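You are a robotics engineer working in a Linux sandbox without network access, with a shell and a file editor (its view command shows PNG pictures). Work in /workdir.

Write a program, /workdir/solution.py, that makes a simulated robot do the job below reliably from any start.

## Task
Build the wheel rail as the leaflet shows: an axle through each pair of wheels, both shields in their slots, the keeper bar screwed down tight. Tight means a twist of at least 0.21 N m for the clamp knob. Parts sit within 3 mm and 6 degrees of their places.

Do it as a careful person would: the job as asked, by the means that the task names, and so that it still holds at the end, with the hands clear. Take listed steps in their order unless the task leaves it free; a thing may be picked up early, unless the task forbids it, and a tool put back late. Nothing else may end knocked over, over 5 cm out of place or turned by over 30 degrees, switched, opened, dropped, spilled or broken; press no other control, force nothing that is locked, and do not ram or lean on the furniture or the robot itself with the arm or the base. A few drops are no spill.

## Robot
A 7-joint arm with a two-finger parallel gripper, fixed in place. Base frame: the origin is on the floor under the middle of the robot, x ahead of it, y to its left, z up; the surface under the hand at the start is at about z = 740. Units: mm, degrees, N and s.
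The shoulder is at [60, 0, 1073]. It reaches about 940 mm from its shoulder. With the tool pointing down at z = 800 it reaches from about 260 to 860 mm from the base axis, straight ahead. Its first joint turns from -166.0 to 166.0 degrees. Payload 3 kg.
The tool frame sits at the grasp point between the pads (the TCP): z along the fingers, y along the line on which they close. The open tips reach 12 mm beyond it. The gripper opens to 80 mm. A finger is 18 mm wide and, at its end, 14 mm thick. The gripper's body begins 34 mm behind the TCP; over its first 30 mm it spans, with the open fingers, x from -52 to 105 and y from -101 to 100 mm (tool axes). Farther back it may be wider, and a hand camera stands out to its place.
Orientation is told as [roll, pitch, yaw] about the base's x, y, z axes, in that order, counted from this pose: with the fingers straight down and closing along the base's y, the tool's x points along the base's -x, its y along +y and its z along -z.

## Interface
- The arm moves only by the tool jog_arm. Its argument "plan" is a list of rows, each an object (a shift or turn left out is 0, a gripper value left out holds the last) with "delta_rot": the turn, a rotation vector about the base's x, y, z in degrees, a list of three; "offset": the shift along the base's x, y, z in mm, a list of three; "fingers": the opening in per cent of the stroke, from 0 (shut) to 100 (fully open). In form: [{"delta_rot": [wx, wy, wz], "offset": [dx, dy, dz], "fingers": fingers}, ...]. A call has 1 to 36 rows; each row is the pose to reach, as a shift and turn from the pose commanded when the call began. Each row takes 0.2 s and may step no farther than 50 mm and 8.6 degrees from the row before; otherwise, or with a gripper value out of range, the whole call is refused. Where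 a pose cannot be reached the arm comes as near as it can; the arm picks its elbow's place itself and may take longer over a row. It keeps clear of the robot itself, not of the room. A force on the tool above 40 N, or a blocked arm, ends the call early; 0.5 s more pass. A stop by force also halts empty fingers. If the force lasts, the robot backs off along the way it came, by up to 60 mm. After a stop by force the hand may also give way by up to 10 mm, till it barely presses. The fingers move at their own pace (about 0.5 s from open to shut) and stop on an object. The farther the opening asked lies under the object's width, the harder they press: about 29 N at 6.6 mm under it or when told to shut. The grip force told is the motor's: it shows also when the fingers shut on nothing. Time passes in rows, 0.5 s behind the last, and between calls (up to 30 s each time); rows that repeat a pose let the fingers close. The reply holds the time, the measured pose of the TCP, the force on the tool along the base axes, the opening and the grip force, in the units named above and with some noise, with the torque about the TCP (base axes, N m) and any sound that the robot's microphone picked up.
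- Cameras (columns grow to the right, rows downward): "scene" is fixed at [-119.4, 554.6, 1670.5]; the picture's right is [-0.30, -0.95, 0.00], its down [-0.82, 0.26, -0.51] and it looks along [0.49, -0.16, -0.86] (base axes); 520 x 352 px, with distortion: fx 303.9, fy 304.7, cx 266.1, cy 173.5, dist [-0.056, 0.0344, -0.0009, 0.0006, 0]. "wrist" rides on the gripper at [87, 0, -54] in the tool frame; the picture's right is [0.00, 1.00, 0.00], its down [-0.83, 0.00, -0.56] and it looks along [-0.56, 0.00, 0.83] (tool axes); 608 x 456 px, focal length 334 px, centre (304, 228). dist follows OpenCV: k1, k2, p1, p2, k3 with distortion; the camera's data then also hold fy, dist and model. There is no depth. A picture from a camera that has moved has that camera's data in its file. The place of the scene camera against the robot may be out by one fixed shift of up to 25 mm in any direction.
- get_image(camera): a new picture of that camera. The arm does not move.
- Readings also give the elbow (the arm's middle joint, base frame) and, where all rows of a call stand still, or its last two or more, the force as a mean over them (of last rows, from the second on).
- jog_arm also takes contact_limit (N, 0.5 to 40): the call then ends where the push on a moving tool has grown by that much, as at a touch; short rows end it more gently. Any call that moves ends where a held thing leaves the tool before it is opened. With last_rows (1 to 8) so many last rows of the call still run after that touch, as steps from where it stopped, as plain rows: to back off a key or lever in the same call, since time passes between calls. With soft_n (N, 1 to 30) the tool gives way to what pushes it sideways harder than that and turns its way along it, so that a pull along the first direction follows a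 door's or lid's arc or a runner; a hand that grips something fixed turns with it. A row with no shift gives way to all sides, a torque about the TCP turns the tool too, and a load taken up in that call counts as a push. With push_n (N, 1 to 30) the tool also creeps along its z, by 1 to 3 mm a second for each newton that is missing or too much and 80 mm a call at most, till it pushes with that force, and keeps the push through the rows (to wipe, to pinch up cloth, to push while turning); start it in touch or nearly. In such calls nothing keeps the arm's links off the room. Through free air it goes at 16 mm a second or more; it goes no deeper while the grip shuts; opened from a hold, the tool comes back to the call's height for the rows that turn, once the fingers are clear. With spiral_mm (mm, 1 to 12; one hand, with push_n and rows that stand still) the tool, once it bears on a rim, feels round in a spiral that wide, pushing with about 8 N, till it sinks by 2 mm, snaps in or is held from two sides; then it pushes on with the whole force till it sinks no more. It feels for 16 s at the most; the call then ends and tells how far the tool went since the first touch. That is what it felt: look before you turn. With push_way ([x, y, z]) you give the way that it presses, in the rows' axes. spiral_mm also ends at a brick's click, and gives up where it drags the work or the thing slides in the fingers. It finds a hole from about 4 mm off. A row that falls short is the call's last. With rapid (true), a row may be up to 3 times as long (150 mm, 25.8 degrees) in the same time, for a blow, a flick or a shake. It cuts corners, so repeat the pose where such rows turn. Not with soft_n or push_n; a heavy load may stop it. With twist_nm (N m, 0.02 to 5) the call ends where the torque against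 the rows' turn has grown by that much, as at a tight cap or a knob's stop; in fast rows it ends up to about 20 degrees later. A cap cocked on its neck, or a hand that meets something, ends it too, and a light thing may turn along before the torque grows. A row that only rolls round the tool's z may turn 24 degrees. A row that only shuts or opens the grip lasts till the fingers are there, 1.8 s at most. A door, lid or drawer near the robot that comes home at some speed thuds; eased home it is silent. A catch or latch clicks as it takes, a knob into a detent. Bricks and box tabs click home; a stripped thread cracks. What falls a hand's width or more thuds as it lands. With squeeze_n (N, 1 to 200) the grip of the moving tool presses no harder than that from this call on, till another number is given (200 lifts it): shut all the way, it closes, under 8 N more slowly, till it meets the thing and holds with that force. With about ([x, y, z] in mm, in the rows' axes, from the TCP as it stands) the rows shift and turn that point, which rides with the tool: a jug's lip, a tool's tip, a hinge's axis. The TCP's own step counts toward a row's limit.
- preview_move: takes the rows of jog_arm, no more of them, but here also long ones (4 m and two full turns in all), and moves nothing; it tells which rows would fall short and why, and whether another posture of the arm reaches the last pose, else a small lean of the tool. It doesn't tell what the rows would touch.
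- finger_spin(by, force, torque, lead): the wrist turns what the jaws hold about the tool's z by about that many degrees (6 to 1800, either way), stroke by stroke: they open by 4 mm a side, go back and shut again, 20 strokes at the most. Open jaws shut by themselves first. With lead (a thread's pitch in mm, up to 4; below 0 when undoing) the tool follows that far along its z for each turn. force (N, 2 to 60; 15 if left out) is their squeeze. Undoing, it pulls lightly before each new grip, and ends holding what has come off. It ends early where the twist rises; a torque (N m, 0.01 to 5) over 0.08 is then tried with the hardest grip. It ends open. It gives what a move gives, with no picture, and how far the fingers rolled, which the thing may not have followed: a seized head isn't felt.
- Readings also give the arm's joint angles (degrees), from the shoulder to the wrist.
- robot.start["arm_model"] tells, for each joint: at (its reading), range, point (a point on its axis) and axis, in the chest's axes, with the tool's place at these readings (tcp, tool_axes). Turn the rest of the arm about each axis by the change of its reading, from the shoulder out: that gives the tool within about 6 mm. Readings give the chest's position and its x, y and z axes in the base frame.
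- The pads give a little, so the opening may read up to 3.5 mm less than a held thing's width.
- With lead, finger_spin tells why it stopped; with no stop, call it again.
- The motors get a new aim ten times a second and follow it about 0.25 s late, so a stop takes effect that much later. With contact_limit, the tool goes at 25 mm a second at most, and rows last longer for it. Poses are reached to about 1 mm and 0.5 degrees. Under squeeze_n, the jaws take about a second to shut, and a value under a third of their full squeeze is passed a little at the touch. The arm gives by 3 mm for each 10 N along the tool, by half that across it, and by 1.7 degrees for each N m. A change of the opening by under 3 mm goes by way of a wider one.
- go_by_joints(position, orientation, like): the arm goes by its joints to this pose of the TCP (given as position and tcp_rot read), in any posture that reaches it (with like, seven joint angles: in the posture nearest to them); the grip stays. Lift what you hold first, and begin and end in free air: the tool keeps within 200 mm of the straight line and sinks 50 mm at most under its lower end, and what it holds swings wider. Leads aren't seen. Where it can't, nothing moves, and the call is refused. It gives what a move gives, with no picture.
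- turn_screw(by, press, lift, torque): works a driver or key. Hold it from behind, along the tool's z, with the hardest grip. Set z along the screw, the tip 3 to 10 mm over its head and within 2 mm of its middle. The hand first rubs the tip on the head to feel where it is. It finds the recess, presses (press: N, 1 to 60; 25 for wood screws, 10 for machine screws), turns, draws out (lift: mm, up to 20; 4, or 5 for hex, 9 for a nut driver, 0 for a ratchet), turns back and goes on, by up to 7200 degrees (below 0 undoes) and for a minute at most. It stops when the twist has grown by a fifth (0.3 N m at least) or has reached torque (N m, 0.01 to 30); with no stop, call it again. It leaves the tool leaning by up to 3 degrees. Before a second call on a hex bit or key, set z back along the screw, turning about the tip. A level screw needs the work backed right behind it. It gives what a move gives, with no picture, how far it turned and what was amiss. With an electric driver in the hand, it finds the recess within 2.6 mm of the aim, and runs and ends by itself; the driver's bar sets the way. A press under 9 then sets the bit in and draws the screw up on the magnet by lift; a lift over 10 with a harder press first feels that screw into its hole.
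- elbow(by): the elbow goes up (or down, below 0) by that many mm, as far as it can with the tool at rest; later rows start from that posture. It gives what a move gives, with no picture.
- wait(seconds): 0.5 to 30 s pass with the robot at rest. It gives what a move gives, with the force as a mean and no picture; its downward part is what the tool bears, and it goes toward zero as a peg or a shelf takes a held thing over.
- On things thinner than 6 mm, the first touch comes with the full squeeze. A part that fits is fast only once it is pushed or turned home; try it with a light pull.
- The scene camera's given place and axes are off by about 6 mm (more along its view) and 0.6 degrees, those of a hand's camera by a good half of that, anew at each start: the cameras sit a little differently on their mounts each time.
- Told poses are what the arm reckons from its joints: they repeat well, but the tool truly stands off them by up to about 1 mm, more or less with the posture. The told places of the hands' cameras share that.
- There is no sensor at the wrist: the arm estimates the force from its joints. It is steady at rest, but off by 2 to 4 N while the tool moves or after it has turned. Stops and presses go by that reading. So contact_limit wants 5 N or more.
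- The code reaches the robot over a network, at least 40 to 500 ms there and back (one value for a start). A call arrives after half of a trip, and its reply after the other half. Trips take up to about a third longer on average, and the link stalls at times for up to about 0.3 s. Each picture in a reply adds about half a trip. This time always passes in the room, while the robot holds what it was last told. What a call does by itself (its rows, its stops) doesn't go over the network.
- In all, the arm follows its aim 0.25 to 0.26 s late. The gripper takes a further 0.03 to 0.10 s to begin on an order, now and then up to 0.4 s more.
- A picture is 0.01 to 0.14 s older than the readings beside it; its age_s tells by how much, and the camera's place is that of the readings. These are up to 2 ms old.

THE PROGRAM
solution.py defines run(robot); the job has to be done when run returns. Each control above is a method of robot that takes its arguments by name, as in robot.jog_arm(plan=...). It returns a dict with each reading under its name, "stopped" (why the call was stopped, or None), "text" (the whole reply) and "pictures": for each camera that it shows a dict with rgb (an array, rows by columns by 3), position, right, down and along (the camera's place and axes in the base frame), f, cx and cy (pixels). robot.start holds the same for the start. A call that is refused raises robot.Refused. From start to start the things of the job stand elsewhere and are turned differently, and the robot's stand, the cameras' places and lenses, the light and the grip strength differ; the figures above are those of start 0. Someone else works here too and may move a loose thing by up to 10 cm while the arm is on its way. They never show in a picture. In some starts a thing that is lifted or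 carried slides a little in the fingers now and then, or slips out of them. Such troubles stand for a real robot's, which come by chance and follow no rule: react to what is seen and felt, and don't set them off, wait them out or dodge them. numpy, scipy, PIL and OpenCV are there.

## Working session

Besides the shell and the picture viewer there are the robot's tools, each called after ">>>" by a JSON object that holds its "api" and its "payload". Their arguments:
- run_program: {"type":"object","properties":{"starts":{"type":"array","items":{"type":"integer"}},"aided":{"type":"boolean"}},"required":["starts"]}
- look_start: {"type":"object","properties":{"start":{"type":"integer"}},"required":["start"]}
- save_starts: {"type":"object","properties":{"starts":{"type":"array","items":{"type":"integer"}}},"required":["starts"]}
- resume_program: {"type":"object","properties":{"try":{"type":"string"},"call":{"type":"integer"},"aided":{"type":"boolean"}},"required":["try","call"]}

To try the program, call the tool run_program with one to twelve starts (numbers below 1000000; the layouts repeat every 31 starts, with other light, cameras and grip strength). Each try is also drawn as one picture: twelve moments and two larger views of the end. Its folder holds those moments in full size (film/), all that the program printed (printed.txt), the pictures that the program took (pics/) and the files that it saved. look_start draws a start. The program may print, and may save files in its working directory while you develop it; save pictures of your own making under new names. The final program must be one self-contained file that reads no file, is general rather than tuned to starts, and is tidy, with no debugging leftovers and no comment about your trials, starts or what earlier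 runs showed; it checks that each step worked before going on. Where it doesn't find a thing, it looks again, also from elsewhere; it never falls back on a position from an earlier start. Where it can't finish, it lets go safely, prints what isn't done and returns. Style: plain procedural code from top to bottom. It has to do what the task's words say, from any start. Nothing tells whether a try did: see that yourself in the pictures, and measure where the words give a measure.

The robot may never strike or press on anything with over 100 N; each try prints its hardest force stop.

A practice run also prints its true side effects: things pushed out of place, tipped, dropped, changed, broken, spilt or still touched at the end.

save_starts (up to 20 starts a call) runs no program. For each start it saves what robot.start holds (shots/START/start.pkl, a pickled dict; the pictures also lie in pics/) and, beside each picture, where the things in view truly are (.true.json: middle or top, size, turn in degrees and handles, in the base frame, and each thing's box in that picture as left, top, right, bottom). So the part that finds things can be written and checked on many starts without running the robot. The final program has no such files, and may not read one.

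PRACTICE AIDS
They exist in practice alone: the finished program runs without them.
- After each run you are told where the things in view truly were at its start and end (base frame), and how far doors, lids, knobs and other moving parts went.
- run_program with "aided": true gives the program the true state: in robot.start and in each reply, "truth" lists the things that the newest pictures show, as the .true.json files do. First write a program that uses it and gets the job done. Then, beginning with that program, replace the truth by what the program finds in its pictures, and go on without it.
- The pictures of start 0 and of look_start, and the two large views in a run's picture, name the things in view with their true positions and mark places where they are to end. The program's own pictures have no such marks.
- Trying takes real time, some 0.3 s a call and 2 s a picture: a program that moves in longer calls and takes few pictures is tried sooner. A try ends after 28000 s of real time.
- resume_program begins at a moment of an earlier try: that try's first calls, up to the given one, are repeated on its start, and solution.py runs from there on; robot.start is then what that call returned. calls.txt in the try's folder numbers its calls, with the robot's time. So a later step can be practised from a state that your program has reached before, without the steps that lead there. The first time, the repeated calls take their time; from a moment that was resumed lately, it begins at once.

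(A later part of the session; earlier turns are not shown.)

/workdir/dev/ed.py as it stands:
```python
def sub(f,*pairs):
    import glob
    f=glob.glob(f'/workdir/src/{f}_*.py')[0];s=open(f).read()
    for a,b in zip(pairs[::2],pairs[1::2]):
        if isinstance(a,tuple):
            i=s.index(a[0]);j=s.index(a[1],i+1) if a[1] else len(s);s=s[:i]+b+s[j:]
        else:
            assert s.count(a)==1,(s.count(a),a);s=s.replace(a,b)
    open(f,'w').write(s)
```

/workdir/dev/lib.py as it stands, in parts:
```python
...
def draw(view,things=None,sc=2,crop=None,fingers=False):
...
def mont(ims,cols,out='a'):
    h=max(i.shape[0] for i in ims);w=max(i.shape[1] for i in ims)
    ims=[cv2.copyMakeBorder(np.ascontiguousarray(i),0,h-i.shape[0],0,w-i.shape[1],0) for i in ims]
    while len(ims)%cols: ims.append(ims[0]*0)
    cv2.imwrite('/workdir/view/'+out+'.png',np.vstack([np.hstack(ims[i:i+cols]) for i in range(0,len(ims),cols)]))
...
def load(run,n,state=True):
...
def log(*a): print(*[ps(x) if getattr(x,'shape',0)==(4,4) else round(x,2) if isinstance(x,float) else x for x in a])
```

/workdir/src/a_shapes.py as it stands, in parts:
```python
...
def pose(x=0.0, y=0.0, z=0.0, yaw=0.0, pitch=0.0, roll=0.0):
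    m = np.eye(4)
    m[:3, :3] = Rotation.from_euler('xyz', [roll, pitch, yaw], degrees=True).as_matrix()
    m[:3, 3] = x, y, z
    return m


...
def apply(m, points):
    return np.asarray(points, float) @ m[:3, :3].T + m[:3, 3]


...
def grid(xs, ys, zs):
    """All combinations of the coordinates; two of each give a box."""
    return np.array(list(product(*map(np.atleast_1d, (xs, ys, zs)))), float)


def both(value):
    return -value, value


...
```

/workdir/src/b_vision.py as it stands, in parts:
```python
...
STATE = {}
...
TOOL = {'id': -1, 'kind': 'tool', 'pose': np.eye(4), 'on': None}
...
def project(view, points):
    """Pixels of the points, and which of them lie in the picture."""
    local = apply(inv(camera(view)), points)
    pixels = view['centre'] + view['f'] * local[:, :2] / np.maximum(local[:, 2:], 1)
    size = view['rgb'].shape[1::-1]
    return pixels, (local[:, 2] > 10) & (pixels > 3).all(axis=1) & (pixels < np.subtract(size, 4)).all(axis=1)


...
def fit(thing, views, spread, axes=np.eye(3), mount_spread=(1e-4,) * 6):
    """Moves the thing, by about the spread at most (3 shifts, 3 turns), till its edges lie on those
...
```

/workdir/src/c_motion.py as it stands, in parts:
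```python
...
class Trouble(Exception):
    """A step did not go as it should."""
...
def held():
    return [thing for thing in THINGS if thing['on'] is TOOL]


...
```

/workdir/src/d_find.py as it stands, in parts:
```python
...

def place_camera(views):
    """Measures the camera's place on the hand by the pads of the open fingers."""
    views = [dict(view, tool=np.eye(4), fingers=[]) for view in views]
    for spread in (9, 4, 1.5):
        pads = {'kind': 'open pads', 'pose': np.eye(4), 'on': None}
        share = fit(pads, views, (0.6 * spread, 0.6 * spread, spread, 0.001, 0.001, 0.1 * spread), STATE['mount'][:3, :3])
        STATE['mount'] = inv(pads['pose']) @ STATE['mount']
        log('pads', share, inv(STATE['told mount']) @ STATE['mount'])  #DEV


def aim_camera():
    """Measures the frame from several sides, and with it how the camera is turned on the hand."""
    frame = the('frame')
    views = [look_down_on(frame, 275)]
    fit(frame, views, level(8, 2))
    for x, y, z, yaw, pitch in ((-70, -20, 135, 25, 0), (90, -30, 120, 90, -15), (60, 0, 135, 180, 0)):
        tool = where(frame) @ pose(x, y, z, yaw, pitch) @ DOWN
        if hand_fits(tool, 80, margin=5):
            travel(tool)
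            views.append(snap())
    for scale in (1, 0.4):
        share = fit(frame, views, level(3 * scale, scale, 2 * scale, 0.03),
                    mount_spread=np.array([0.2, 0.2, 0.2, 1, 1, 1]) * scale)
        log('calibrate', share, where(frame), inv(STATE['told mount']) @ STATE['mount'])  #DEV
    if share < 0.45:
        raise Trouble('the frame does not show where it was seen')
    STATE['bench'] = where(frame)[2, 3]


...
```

View /workdir/view/a.png

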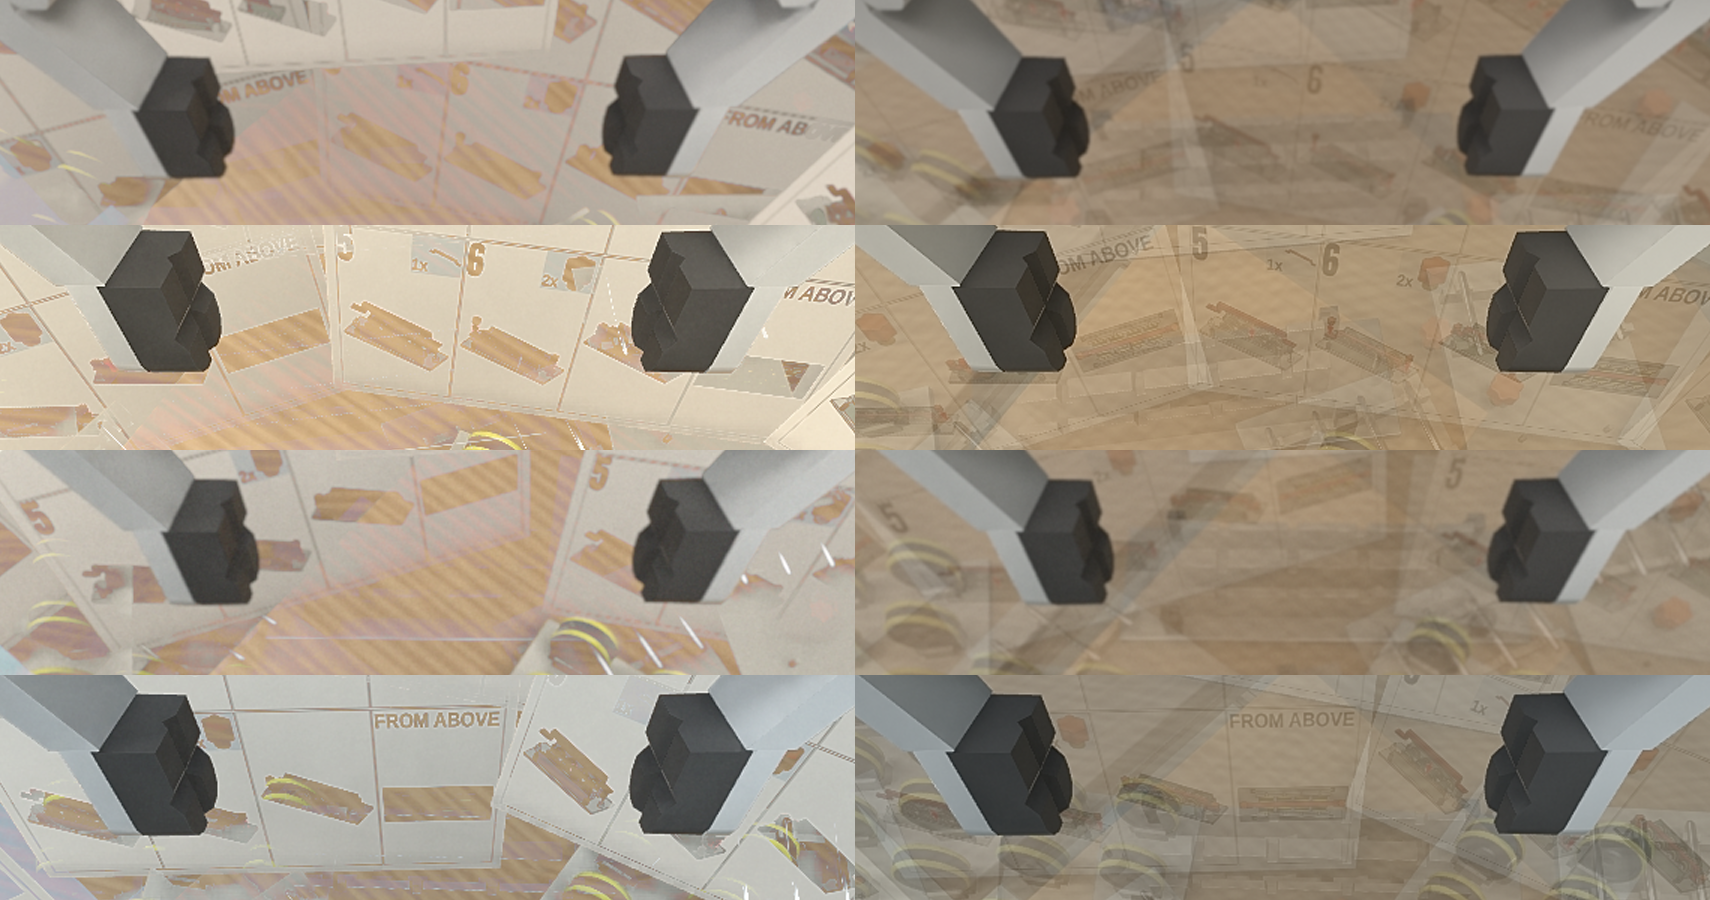

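```bash
cd /workdir && for s in 0 9 13 19; do cat runs/013_start$s/pics/000_wrist.json | tr -d ' \n'; echo; done; cat > /tmp/t.py <<'E'
import pickle
for s in range(31):
    p=pickle.load(open(f'shots/{s}/start.pkl','rb'))['pictures']['wrist']
    print(s,{k:v for k,v in p.items() if k in('f','cx','cy','fy','dist')},p['rgb'].shape,end='; ')
E
python /tmp/t.py
```

```text
{"position":[166.1,316.8,1060.8],"right":[-0.0015,1.0,-0.0006],"down":[0.8264,0.0016,0.5629],"along":[0.5629,0.0004,-0.8264],"f":333.8,"cx":304.0,"cy":228.0,"age_s":0.049}
{"position":[394.2,-58.9,1092.8],"right":[-0.0,1.0,0.001],"down":[0.8271,-0.0006,0.5621],"along":[0.5621,0.0009,-0.8271],"f":333.8,"cx":304.0,"cy":228.0,"age_s":0.028}
{"position":[56.8,355.8,1064.5],"right":[-0.0017,1.0,-0.0],"down":[0.8281,0.0014,0.5606],"along":[0.5606,0.0009,-0.8281],"f":333.8,"cx":304.0,"cy":228.0,"age_s":0.124}
{"position":[283.6,376.6,1117.8],"right":[-0.0018,1.0,0.0023],"down":[0.8272,0.0002,0.5619],"along":[0.5619,0.0029,-0.8272],"f":333.8,"cx":304.0,"cy":228.0,"age_s":0.045}
0 {'f': 333.8, 'cx': 304.0, 'cy': 228.0} (456, 608, 3); 1 {'f': 333.8, 'cx': 304.0, 'cy': 228.0} (456, 608, 3); 2 {'f': 333.8, 'cx': 304.0, 'cy': 228.0} (456, 608, 3); 3 {'f': 333.8, 'cx': 304.0, 'cy': 228.0} (456, 608, 3); 4 {'f': 333.8, 'cx': 304.0, 'cy': 228.0} (456, 608, 3); 5 {'f': 333.8, 'cx': 304.0, 'cy': 228.0} (456, 608, 3); 6 {'f': 333.8, 'cx': 304.0, 'cy': 228.0} (456, 608, 3); 7 {'f': 333.8, 'cx': 304.0, 'cy': 228.0} (456, 608, 3); 8 {'f': 333.8, 'cx': 304.0, 'cy': 228.0} (456, 608, 3); 9 {'f': 333.8, 'cx': 304.0, 'cy': 228.0} (456, 608, 3); 10 {'f': 333.8, 'cx': 304.0, 'cy': 228.0} (456, 608, 3); 11 {'f': 333.8, 'cx': 304.0, 'cy': 228.0} (456, 608, 3); 12 {'f': 333.8, 'cx': 304.0, 'cy': 228.0} (456, 608, 3); 13 {'f': 333.8,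 'cx': 304.0, 'cy': 228.0} (456, 608, 3); 14 {'f': 333.8, 'cx': 304.0, 'cy': 228.0} (456, 608, 3); 15 {'f': 333.8, 'cx': 304.0, 'cy': 228.0} (456, 608, 3); 16 {'f': 333.8, 'cx': 304.0, 'cy': 228.0} (456, 608, 3); 17 {'f': 333.8, 'cx': 304.0, 'cy': 228.0} (456, 608, 3); 18 {'f': 333.8, 'cx': 304.0, 'cy': 228.0} (456, 608, 3); 19 {'f': 333.8, 'cx': 304.0, 'cy': 228.0} (456, 608, 3); 20 {'f': 333.8, 'cx': 304.0, 'cy': 228.0} (456, 608, 3); 21 {'f': 333.8, 'cx': 304.0, 'cy': 228.0} (456, 608, 3); 22 {'f': 333.8, 'cx': 304.0, 'cy': 228.0} (456, 608, 3); 23 {'f': 333.8, 'cx': 304.0, 'cy': 228.0} (456, 608, 3); 24 {'f': 333.8, 'cx': 304.0, 'cy': 228.0} (456, 608, 3); 25 {'f': 333.8, 'cx': 304.0, 'cy': 228.0} (456, 608, 3); 26 {'f': 333.8, 'cx': 304.0, 'cy': 228.0} (456, 608, 3); 27 {'f': 333.8, 'cx': 304.0, 'cy': 228.0} (456, 608, 3); 28 {'f': 333.8, 'cx': 304.0, 'cy': 228.0} (456, 608, 3); 29 {'f': 333.8, 'cx': 304.0, 'cy': 228.0} (456, 608, 3); 30 {'f': 333.8, 'cx': 304.0, 'cy': 228.0} (456, 608, 3); 
```

```bash
cd /workdir && cat > /tmp/e.py <<'E'
exec(open('dev/ed.py').read())
sub('d',('def place_camera','def aim_camera'),'''def place_camera(views):
    """Measures the camera's place on the hand by the open fingers' pads, which are dark in all views."""
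    views = [dict(view, tool=np.eye(4), fingers=[]) for view in views]
    brightest = np.max([view['rgb'].mean(axis=2) for view in views], axis=0)
    dark = cv2.morphologyEx(np.uint8(brightest < 0.45 * np.median(brightest)), cv2.MORPH_OPEN, np.ones((7, 7)))
    _, _, stats, blobs = cv2.connectedComponentsWithStats(dark)
    blobs = blobs[1:][stats[1:, cv2.CC_STAT_AREA] > 1500]
    if len(blobs) < 2:
        raise Trouble('the camera does not show the fingers')
    middles = grid(0, both(43.6), 1)
    rows, sides = [], []
    for local, pixel in zip(apply(inv(STATE['mount']), middles), project(views[0], middles)[0]):
        slope = (blobs[norm(blobs - pixel, axis=1).argmin()] - views[0]['centre']) / views[0]['f']
        rows += list(np.c_[np.eye(2), -slope])
        sides += list(local[:2] - slope * local[2])
    STATE['mount'] = STATE['mount'] @ pose(*np.linalg.lstsq(rows, sides, rcond=None)[0])
    log('blobs', inv(STATE['told mount']) @ STATE['mount'])  #DEV
    for spread in (2, 1):
        pads = {'kind': 'open pads', 'pose': np.eye(4), 'on': None}
        share = fit(pads, views, np.array([0.5, 0.5, 1, 0.001, 0.001, 0.4]) * spread, STATE['mount'][:3, :3])
        STATE['mount'] = inv(pads['pose']) @ STATE['mount']
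        log('pads', share, inv(STATE['told mount']) @ STATE['mount'])  #DEV


''')
E
python /tmp/e.py; cat > /tmp/t.py <<'E'
exec(open('dev/lib.py').read())
for s in (0,9,13,19):
    vs=[load(f'013_start{s}',n) for n in range(1,6)]
    print(s);place_camera(vs)
E
python /tmp/t.py
```

```text
0
blobs [-1.8   3.75 -1.71 -0.    0.   -0.  ]
pads 0.42 [-1.62  2.31 -4.25 -0.    0.    0.29]
pads 0.44 [-1.61  2.26 -4.36 -0.    0.    0.3 ]
9
blobs [-0.17  2.83 10.65 -0.    0.   -0.  ]
pads 0.45 [ 0.38  1.61  8.91 -0.   -0.   -0.1 ]
pads 0.6 [-0.18  1.18  7.93 -0.   -0.   -0.11]
13
blobs [ 3.67 -0.3  -0.5  -0.    0.    0.  ]
pads 0.49 [ 3.89 -1.82 -3.09 -0.    0.    0.13]
pads 0.5 [ 3.92 -1.86 -3.15 -0.    0.    0.14]
19
blobs [-0.66  3.67 10.51  0.    0.    0.  ]
pads 0.44 [-1.1   2.39  8.61 -0.   -0.   -0.04]
pads 0.56 [-0.69  2.09  7.89 -0.   -0.   -0.03]
```

```bash
cd /workdir && sed -i 's/middles = grid(0, both(43.6), 1)/middles = grid(2.8, both(43.6), -0.4)/; s/for spread in (2, 1):/for spread in (1.5, 0.8):/' src/d_find.py && python /tmp/t.py; grep -v '    \.' runs/013_start19/log.txt | cut -c1-170 | sed -n 1,75p
```

```text
0
blobs [-1.79  2.22 -4.44 -0.    0.   -0.  ]
pads 0.45 [-1.62  2.25 -4.37 -0.    0.    0.29]
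pads 0.43 [-1.61  2.25 -4.37 -0.    0.    0.3 ]
9
blobs [-0.17  1.3   7.92 -0.    0.   -0.  ]
pads 0.6 [-0.22  1.15  7.88  0.    0.   -0.12]
pads 0.59 [-0.22  1.15  7.87  0.   -0.   -0.13]
13
blobs [ 3.67 -1.83 -3.23 -0.    0.    0.  ]
pads 0.5 [ 3.91 -1.87 -3.17 -0.   -0.    0.13]
pads 0.5 [ 3.92 -1.87 -3.17 -0.   -0.    0.14]
19
blobs [-0.65  2.14  7.78  0.    0.    0.  ]
pads 0.57 [-0.66  2.07  7.85 -0.   -0.   -0.02]
pads 0.57 [-0.67  2.07  7.85 -0.   -0.   -0.02]
2   pic 1
6   pic 2
9   pic 3
11   pic 4
14   pic 5
14 locate frame 0.83 0.53 [504.7 415.9 740.0 -0.00 -0.00 -46.1]
14 locate wheel tray 0.71 0.48 [288.7 736.0 740.0 0.00 0.00 -38.5]
14 locate axle board 0.93 0.60 [735.8 184.8 740.0 0.00 0.00 -47.8]
14 locate shield tray 0.83 0.52 [337.0 320.7 740.0 -0.00 -0.00 -48.4]
14 locate leaflet 0.91 0.51 [664.4 537.6 740.0 -0.00 -0.00 -57.4]
14 locate keeper 0.90 0.43 [381.9 365.8 740.0 -0.00 -0.00 -48.6]
14 locate knob 0.94 0.51 [662.0 33.9 740.0 0.00 0.00 -133.4]
14 locate knob 0.93 0.70 [802.1 -5.97 740.0 -0.00 0.00 -126.7]
20   pic 6
23   pic 7
26   pic 8
30   pic 9
30 calibrate 0.85 [507.0 417.0 740.6 0.06 0.05 -46.3] [-0.34 2.30 7.34 0.02 -0.10 0.16]
30 calibrate 0.84 [507.0 417.1 740.6 0.12 0.07 -46.3] [-0.37 2.20 7.41 0.00 -0.09 0.17]
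30 calibrate 0.84 [507.1 417.1 740.6 0.17 0.08 -46.3] [-0.38 2.15 7.41 -0.01 -0.09 0.17]
30 wheel tray 0.87 [289.1 737.2 740.0 0.00 0.00 -39.3]
30 axle board 0.91 [734.0 186.6 740.0 0.00 0.00 -48.2]
30 shield tray 0.80 [340.5 323.7 740.0 -0.00 -0.00 -48.8]
30 leaflet 0.54 [663.5 537.4 740.0 -0.00 -0.00 -57.4]
30 keeper 0.92 [389.5 366.5 747.1 -0.00 -0.00 -48.8]
30 knob 0.90 [664.8 33.7 748.3 -0.00 -0.00 -125.9]
30 knob 0.85 [803.0 -6.33 741.5 0.00 0.00 -126.5]
30 ==== STEP wheel [-96.0 19.8 43.3 0.00 0.00 0.00]
35   pic 10
35 part wheel 0.96 1.00 [2.19 -1.08 0.04 0.00 -0.00 0.02]
39 gripped wheel 19.70 [0.13 0.02 0.06] [667.5 72.1 801.3 68.6 0.00 -0.00]
43   pic 11
43 held wheel 0.86 [0.94 -0.02 -1.93] [-0.02 -0.00 0.02]
43 frame 0.80 [0.14 -0.12 0.00 0.00 -0.00 -0.01]
44 entry [0.32 -0.25 -37.2 0.21 -0.02 0.21]
47 lowered 0.00 1.38
50   pic 12
50 frame 0.83 [-0.20 -0.25 0.00 0.00 -0.00 -0.02]
50 part wheel 0.95 0.82 [1.09 0.57 0.89 -0.00 -0.00 -0.29]
50 ==== STEP wheel [-96.0 -19.8 43.3 0.00 0.00 0.00]
52   pic 13
52 part wheel 0.91 0.92 [2.22 -1.48 0.02 -0.00 -0.00 -0.09]
57 gripped wheel 19.70 [-0.05 0.17 0.18] [703.9 78.8 801.3 61.8 0.00 -0.00]
61   pic 14
61 held wheel 0.86 [1.24 -0.02 -2.17] [-0.10 -0.00 0.06]
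61 frame 0.83 [0.41 0.50 -0.00 -0.00 0.00 0.06]
62 entry [-0.52 -0.75 -36.6 -0.27 0.08 0.09]
65 lowered 0.00 1.32
68   pic 15
68 frame 0.84 [-0.31 -0.09 -0.00 0.00 -0.00 -0.06]
68 part wheel 0.94 0.82 [1.56 0.52 0.63 -0.00 0.00 0.00]
68 ==== STEP wheel [-32.0 19.8 43.3 0.00 0.00 0.00]
71   pic 16
71 part wheel 0.91 0.92 [2.17 -1.31 0.03 -0.00 0.00 0.27]
75 gripped wheel 19.70 [-0.32 0.10 -0.04] [725.3 70.3 801.3 70.7 0.00 -0.00]
79   pic 17
79 held wheel 0.85 [1.28 0.02 -1.73] [-0.08 -0.00 0.06]
79 frame 0.78 [0.20 -0.15 0.00 0.00 -0.00 -0.02]
81 entry [0.40 -0.09 -36.5 -0.05 0.08 -0.18]
84 lowered 0.00 1.27
86   pic 18
86 frame 0.80 [0.02 0.15 -0.00 0.00 -0.00 -0.01]
86 part wheel 0.97 0.91 [1.92 0.19 1.06 -0.00 0.00 -0.10]
86 TROUBLE the wheel is not in its seat clock: 86.1
position: [498.5, 454.1, 882.1]
tcp_rot: [-0.2, 0.0, 133.9]
ft_force: [-0.1, -0.7, -0.5]
torque: [0.03, 0.2, -0.12]
opening: 24.8
grip_force: 0.0
joint angles: [32.4, 28.7, 14.5, 109.1, -1
86   pic 19
89   pic 20
89 part wheel 0.96 0.95 [-0.26 0.09 0.03 -0.00 -0.00 0.03]
93 gripped wheel 19.70 [0.17 0.18 -0.08] [631.7 45.8 807.1 87.8 0.07 -0.17]
```

```bash
cd /workdir && ls dev runs/011_start2; cat $(ls -t dev/exp*.py | head -1) | head -60; cut -c1-200 runs/011_start2/printed.txt | (head -12; echo ...; tail -22)
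```

```text
dev:
base.py
build.py
ed.py
exp0.py
exp1.py
frame.pkl
lib.py
m2.pkl
meas.py
mont.py
ortho_all.py
run_note.txt
show.py
t.py
tri.py

runs/011_start2:
calls.txt
film
film.png
k0.pkl
k1.pkl
k2.pkl
k3.pkl
k4.pkl
pics
printed.txt
s11.pkl
s5.pkl
solution.py
def err(tag):
    r = S['r']
    extra = [l for l in r['text'].split('\n') if l.split(':')[0] not in ('clock','position','tcp_rot','ft_force','torque','opening','grip_force','joint angles','elbow','chest position','chest axes',"joints allow a turn about the tool's z of")]
    print(tag, r["clock"], np.round(F.T @ (S["p"] - O), 1), r["tcp_rot"][2], np.round(F.T @ r["ft_force"], 1), r["torque"][2], r["opening"], [e[:70] for e in extra if "mean f" not in e])
F = rz(-39.54); O = np.array([524.36, 415.48, 0]); FY = -39.54
def fp(x, y, z): return O + F @ [x, y, z]
def fine(p, R):
    for i in range(4):
        e = p - S['p']; w = R @ S['R'].T
        if np.linalg.norm(e[:2]) < .3 and np.degrees(Rot.from_matrix(w).magnitude()) < .15: break
        move(S['cp'] + e * .8, Rot.from_rotvec(Rot.from_matrix(w).as_rotvec() * .8).as_matrix() @ S['cR'], hold=2)
        print('   fine', np.round(S['p'] - p, 2), np.round(Rot.from_matrix(S['R'] @ R.T).as_rotvec(degrees=True), 2))
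def up(z): move([*S['cp'][:2], z])
def rel(d, **kw): return move(S['cp'] + d, **kw)
def pick(p, R, g):
    move([*p[:2], 885], R, fingers=g); move(p, hold=1); err('at'); move(fingers=0, hold=2); err('shut'); up(885); err('up')
np.set_printoptions(suppress=True)
at 143.9 [ 236.1 -242.4  763.4] 66.9 [2.1 0.8 1.4] 0.22 45.0 []
shut 145.2 [ 236.2 -242.5  763.3] 66.9 [2.1 0.6 1.6] 0.28 24.5 []
up 146.4 [ 236.3 -242.   884.7] 66.9 [ 1.7 -1.2  1.4] 0.17 24.5 []
STOP stopped in row 6: the force on the tool changed by as much as was asked; the commanded pose now lies on the row's line, as far along as the tool got
turn0 155.1 [177.9  -0.2 802.1] 110.6 [-1.6 -0.8  0.3] -0.12 24.5 []
turn1 159.8 [177.1   0.4 801.7] 110.4 [-2.2  2.6 -0.8] 0.1 24.5 []
turn2 164.6 [177.3   0.4 801.7] 110.3 [0.4 0.6 1.1] -0.26 24.5 []
turn3 169.3 [177.9  -0.1 801.7] 110.3 [-2.4  1.5 -1. ] 0.0 24.5 []
turn4 173.8 [177.5   0.1 801.4] 110.5 [ 0.6 -0.3 -1.4] 0.14 24.5 []
turn5 178.6 [177.5  -0.  801.4] 110.3 [-0.1 -1.1 -0.9] -0.15 24.5 []
turn6 183.4 [177.5  -0.  801. ] 110.5 [ 1.2 -3.2 -0.7] -0.02 24.8 []
turn7 188.2 [177.8  -0.1 801.2] 110.3 [-0.9 -3.6  0.7] 0.19 24.5 []
...
```

```bash
cd /workdir && tail -32 runs/011_start2/solution.py; tail -16 runs/011_start2/printed.txt | cut -c1-160
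```

```text
F = rz(-39.54); O = np.array([524.36, 415.48, 0]); FY = -39.54
def fp(x, y, z): return O + F @ [x, y, z]
def fine(p, R):
    for i in range(4):
        e = p - S['p']; w = R @ S['R'].T
        if np.linalg.norm(e[:2]) < .3 and np.degrees(Rot.from_matrix(w).magnitude()) < .15: break
        move(S['cp'] + e * .8, Rot.from_rotvec(Rot.from_matrix(w).as_rotvec() * .8).as_matrix() @ S['cR'], hold=2)
        print('   fine', np.round(S['p'] - p, 2), np.round(Rot.from_matrix(S['R'] @ R.T).as_rotvec(degrees=True), 2))
def up(z): move([*S['cp'][:2], z])
def rel(d, **kw): return move(S['cp'] + d, **kw)
def pick(p, R, g):
    move([*p[:2], 885], R, fingers=g); move(p, hold=1); err('at'); move(fingers=0, hold=2); err('shut'); up(885); err('up')
np.set_printoptions(suppress=True)
def run(robot):
    begin(robot)
    move([540, 100, 885], tool(67))
    pick(np.array([553, 78, 763]), tool(67), 45)
    R = tool(FY + 210)
    move(fp(178, 0, 885), R); move(fp(178, 0, 814), hold=2); snap('k0')
    rel([0, 0, -20], step=3, contact_limit=6); snap('k1')
    for i in range(50):
        r = note(robot.jog_arm(plan=[{'delta_rot': [0, 0, -a], 'offset': [0, 0, -a / 360]} for a in np.arange(7.5, 61, 7.5)], twist_nm=0.6)); err('turn%d' % i)
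        if r['stopped']: break
        note(robot.jog_arm(plan=[{'fingers': 40}] + [{'delta_rot': [0, 0, a]} for a in (20, 40, 60, 60)] + [{'delta_rot': [0, 0, 60], 'fingers': 0}]))
        if i in (5, 11): snap('s%d' % i)
    snap('k2')
    move(fingers=32); err('open'); snap('k3'); move(fingers=0); err('shut')
    for i in range(14):
        r = note(robot.jog_arm(plan=[{'delta_rot': [0, 0, -2]}] * 4)); print(r['tcp_rot'][2], r['torque'][2], r['opening'], [k for k in r if 'sound' in k], end=' | ')
    snap('k4'); move(fingers=32); err('open')
    S['cp'], S['cR'] = S['p'], S['R']
    up(885)
turn24 269.5 [177.4   0.6 797.7] 110.5 [1.5 2.  3. ] 0.29 24.8 []
turn25 274.1 [177.7   0.3 796.9] 110.3 [ 3.   3.3 -1. ] 0.06 24.8 []
turn26 278.9 [177.4   0.5 796.9] 110.5 [2.4 3.3 1.4] 0.18 24.8 []
turn27 283.4 [177.5   0.4 796.6] 110.1 [1.3 3.8 1.1] -0.04 24.8 []
turn28 288.1 [177.5   0.5 796.3] 110.2 [-0.6  0.8  2.4] -0.04 24.8 []
turn29 292.9 [177.6   0.4 796.4] 110.3 [4.6 2.3 1.3] 0.13 24.8 []
turn30 297.6 [177.4   0.5 795.9] 110.4 [-0.1 -1.3  1.2] 0.15 24.8 []
turn31 302.3 [177.2   0.3 796. ] 110.5 [ 0.2  0.4 -0.6] 0.18 24.8 []
turn32 306.6 [177.1   0.4 796. ] 110.3 [-0.6  2.  -1. ] 0.02 24.8 []
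turn33 311.4 [177.1   0.9 795.9] 110.0 [-1.7  1.1  2.6] 0.11 24.8 []
turn34 316.3 [177.6   0.6 795.3] 110.1 [ 3.3  3.  -0.2] -0.07 24.8 []
turn35 321.0 [177.6   0.5 795.3] 110.3 [ 1.2  3.1 -0.6] 0.18 24.8 []
turn36 326.1 [177.3   0.5 794.9] 129.6 [-0.1 -1.9  2.7] -0.42 24.8 ['stopped in row 6: the torque grew by the amount asked; the commanded p']
open 327.2 [177.3   0.3 794.8] 130.3 [1.2 0.1 0.3] 0.06 31.7 []
shut 328.5 [177.3   0.2 794.9] 130.2 [1.  1.2 0.9] 0.2 24.8 []
129.0 0.45 24.8 [] | 126.9 0.32 24.8 [] | 125.2 0.52 24.8 [] | 123.3 0.4 24.8 [] | 121.3 0.54 24.8 [] | 119.4 0.55 24.8 [] | 117.5 0.54 24.8 [] | 115.2 0.58 25.
```

```bash
cd /workdir && tail -1 runs/011_start2/printed.txt; grep -v '    \.' runs/013_start19/log.txt | cut -c1-130 | grep -A45 'STEP axle' | tail -42; grep -B6 -A3 TROUBLE runs/013_start9/log.txt | cut -c1-330 | head -24
```

```text
129.0 0.45 24.8 [] | 126.9 0.32 24.8 [] | 125.2 0.52 24.8 [] | 123.3 0.4 24.8 [] | 121.3 0.54 24.8 [] | 119.4 0.55 24.8 [] | 117.5 0.54 24.8 [] | 115.2 0.58 25.2 [] | 113.5 0.45 25.2 [] | 111.4 0.64 25.6 [] | 109.3 0.59 25.6 [] | 107.2 0.6 25.9 [] | 105.4 0.63 26.3 [] | 103.3 0.48 26.6 [] | open 348.7 [177.1   0.4 794.6] 102.2 [ 3.5 -3.6  0.3] 0.14 31.7 []
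342 ==== STEP axle [32.0 0.00 44.4 0.00 0.00 90.0]
345   pic 56
345 part axle 0.70 1 [0.74 0.31 -0.01 -0.00 0.00 -0.20]
350 gripped axle 7.10 [0.08 -0.18 0.01] [709.9 13.9 766.3 27.7 0.00 0.00]
354   pic 57
354 held axle 0.68 [0.06 -0.06 -0.05] [-0.00 0.07 0.01]
354 frame 0.82 [0.07 -0.24 0.00 -0.00 0.00 0.00]
359 axle in 0 0 50.06
365 axle on 0 0 50.55
370 axle home 54.96
373   pic 58
373 frame 0.90 [-0.13 0.44 -0.00 0.00 -0.00 -0.05]
373 part axle 0.74 1 [-0.28 -0.02 -0.00 0.00 0.00 0.02]
373 ==== STEP axle [96.0 0.00 44.4 0.00 0.00 90.0]
376   pic 59
376 part axle 0.87 1 [0.73 0.62 -0.01 -0.00 0.00 -0.05]
380 gripped axle 7.10 [0.36 0.10 0.81] [731.4 10.9 766.3 30.8 0.00 0.00]
385   pic 60
385 held axle 0.67 [-0.26 -0.03 -0.05] [0.00 0.05 -0.00]
385 frame 0.77 [0.46 -0.41 0.00 -0.00 0.00 0.09]
390 axle in 0 0 50.35
396 axle on 0 0 50.21
401 axle home 54.67
404   pic 61
404 frame 0.80 [-0.43 0.42 -0.00 0.00 -0.00 -0.08]
404 part axle 0.69 1 [-0.38 -0.17 -0.00 0.00 -0.00 0.04]
404 ==== STEP shield [0.00 50.5 35.0 0.00 0.00 0.00]
406   pic 62
406 part shield 0.86 0.90 [1.66 0.62 -0.00 0.00 -0.00 0.09]
410   pic 63
410 part shield 0.85 0.86 [0.05 -0.53 0.00 -0.00 -0.00 -0.08]
414 gripped shield 3.60 [-0.10 0.37 0.20] [407.3 49.3 789.3 81.9 -0.00 0.00]
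416 TROUBLE the hand has no room to put the shield in clock: 415.8
position: [325.8, 308.6, 809.2]
tcp_rot: [0.0, -0.1, 131.0]
ft_force: [-0.7, -1.0, -2.6]
torque: [-0.12, -0.14, 0.16]
opening: 3.6
grip_force: 20.1
joint angles: [43.1, 11.3, 5.3, 154.1, 
416   pic 64
418   pic 65
37 part wheel 0.94 0.91 [2.69 -0.34 0.04 -0.00 -0.00 -0.05]
39     . 3  [531.3 238.9 823.2] [-0.07 0.25 -0.14] [-0.20 -0.02 0.25] [-0.6, -1.6, -1.5] -0.01 33.70 0.10 [2, 23, 22, 130, -19, 28, -55] 
40     . 6 {'contact_limit': 9} [531.8 238.4 801.3] [0.43 -0.25 -0.04] [-0.10 -0.01 0.15] [-2.0, 1.0, 1.7] -0.03 33.70 0.10 [3, 27, 20, 130, -21, 26, -53] 
42     . 2  [531.8 238.4 801.3] [0.30 -0.18 -0.03] [-0.07 -0.01 0.11] [-1.6, 0.5, 0.9] -0.03 19.60 39.50 [3, 27, 20, 130, -21, 26, -53] 
42 gripped wheel 19.60 [-0.29 0.41 -0.04] [528.3 26.9 801.3 68.7 -0.00 0.00]
43     . 4  [531.8 238.3 820.7] [0.21 -0.22 -0.62] [-0.05 -0.00 0.08] [-0.4, 0.5, 1.4] 0.00 0.00 31.10 [2, 24, 22, 130, -19, 28, -55] 
43 TROUBLE the wheel has slipped in the fingers clock: 43.4
position: [531.8, 238.3, 820.7]
tcp_rot: [0.0, 0.1, 95.7]
ft_force: [-0.4, 0.5, 1.4]
```

```bash
cd /workdir && cat > /tmp/t.py <<'E'
exec(open('dev/lib.py').read())
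ims=[]
for run,n in (('013_start19',14),('013_start0',14)):
    v=load(run,n);w=held()[0]
    ims.append(draw(v,[w],4,(230,20,390,230)))
    b=w['pose'].copy();print(fit(w,[v],(6,.5,6,.3,.001,.3),TOOL['pose'][:3,:3]),(w['pose']-b)[:3,3])
    ims.append(draw(v,[w],4,(230,20,390,230)))
mont([i[:,100:550] for i in ims],4)
E
python /tmp/t.py; grep -h 'held wheel' runs/013_start0/log.txt | head -8;  grep -h 'part wheel' runs/013_start0/log.txt | head -8
```

```text
0.8670886075949367 [ 1.27 -0.03 -2.22]
0.8657718120805369 [-0.33  0.16  0.4 ]
56 held wheel 0.88 [0.11 0.19 0.30] [-0.03 -0.00 0.07]
81 held wheel 0.85 [-0.34 0.16 0.40] [0.02 0.00 0.02]
106 held wheel 0.82 [-1.05 0.15 0.32] [0.03 0.00 0.02]
130 held wheel 0.78 [-0.50 0.03 0.15] [0.11 0.00 -0.06]
156 held wheel 0.81 [-0.92 -0.09 -0.08] [0.09 0.00 -0.06]
180 held wheel 0.81 [-0.92 0.05 0.20] [0.08 -0.00 -0.03]
206 held wheel 0.77 [-1.21 -0.12 -0.07] [0.10 0.00 -0.08]
233 held wheel 0.80 [-0.74 0.09 0.24] [0.07 -0.00 -0.01]
45 part wheel 0.91 1.00 [0.82 -0.21 -0.02 0.00 -0.00 0.12]
66 part wheel 0.87 0.86 [1.27 0.68 -0.18 -0.00 0.00 -0.15]
70 part wheel 0.87 0.92 [1.08 -0.20 -0.02 0.00 -0.00 0.06]
90 part wheel 0.86 0.82 [1.06 0.76 -0.64 -0.00 -0.00 -0.04]
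94 part wheel 0.93 0.96 [1.26 -0.11 -0.03 -0.00 0.00 0.18]
115 part wheel 0.79 1.00 [0.80 0.21 0.40 -0.00 -0.00 -0.00]
119 part wheel 0.93 1.00 [0.83 -0.24 -0.02 0.00 -0.00 -0.02]
139 part wheel 0.79 1.00 [0.36 0.66 0.39 0.00 0.00 0.05]
```

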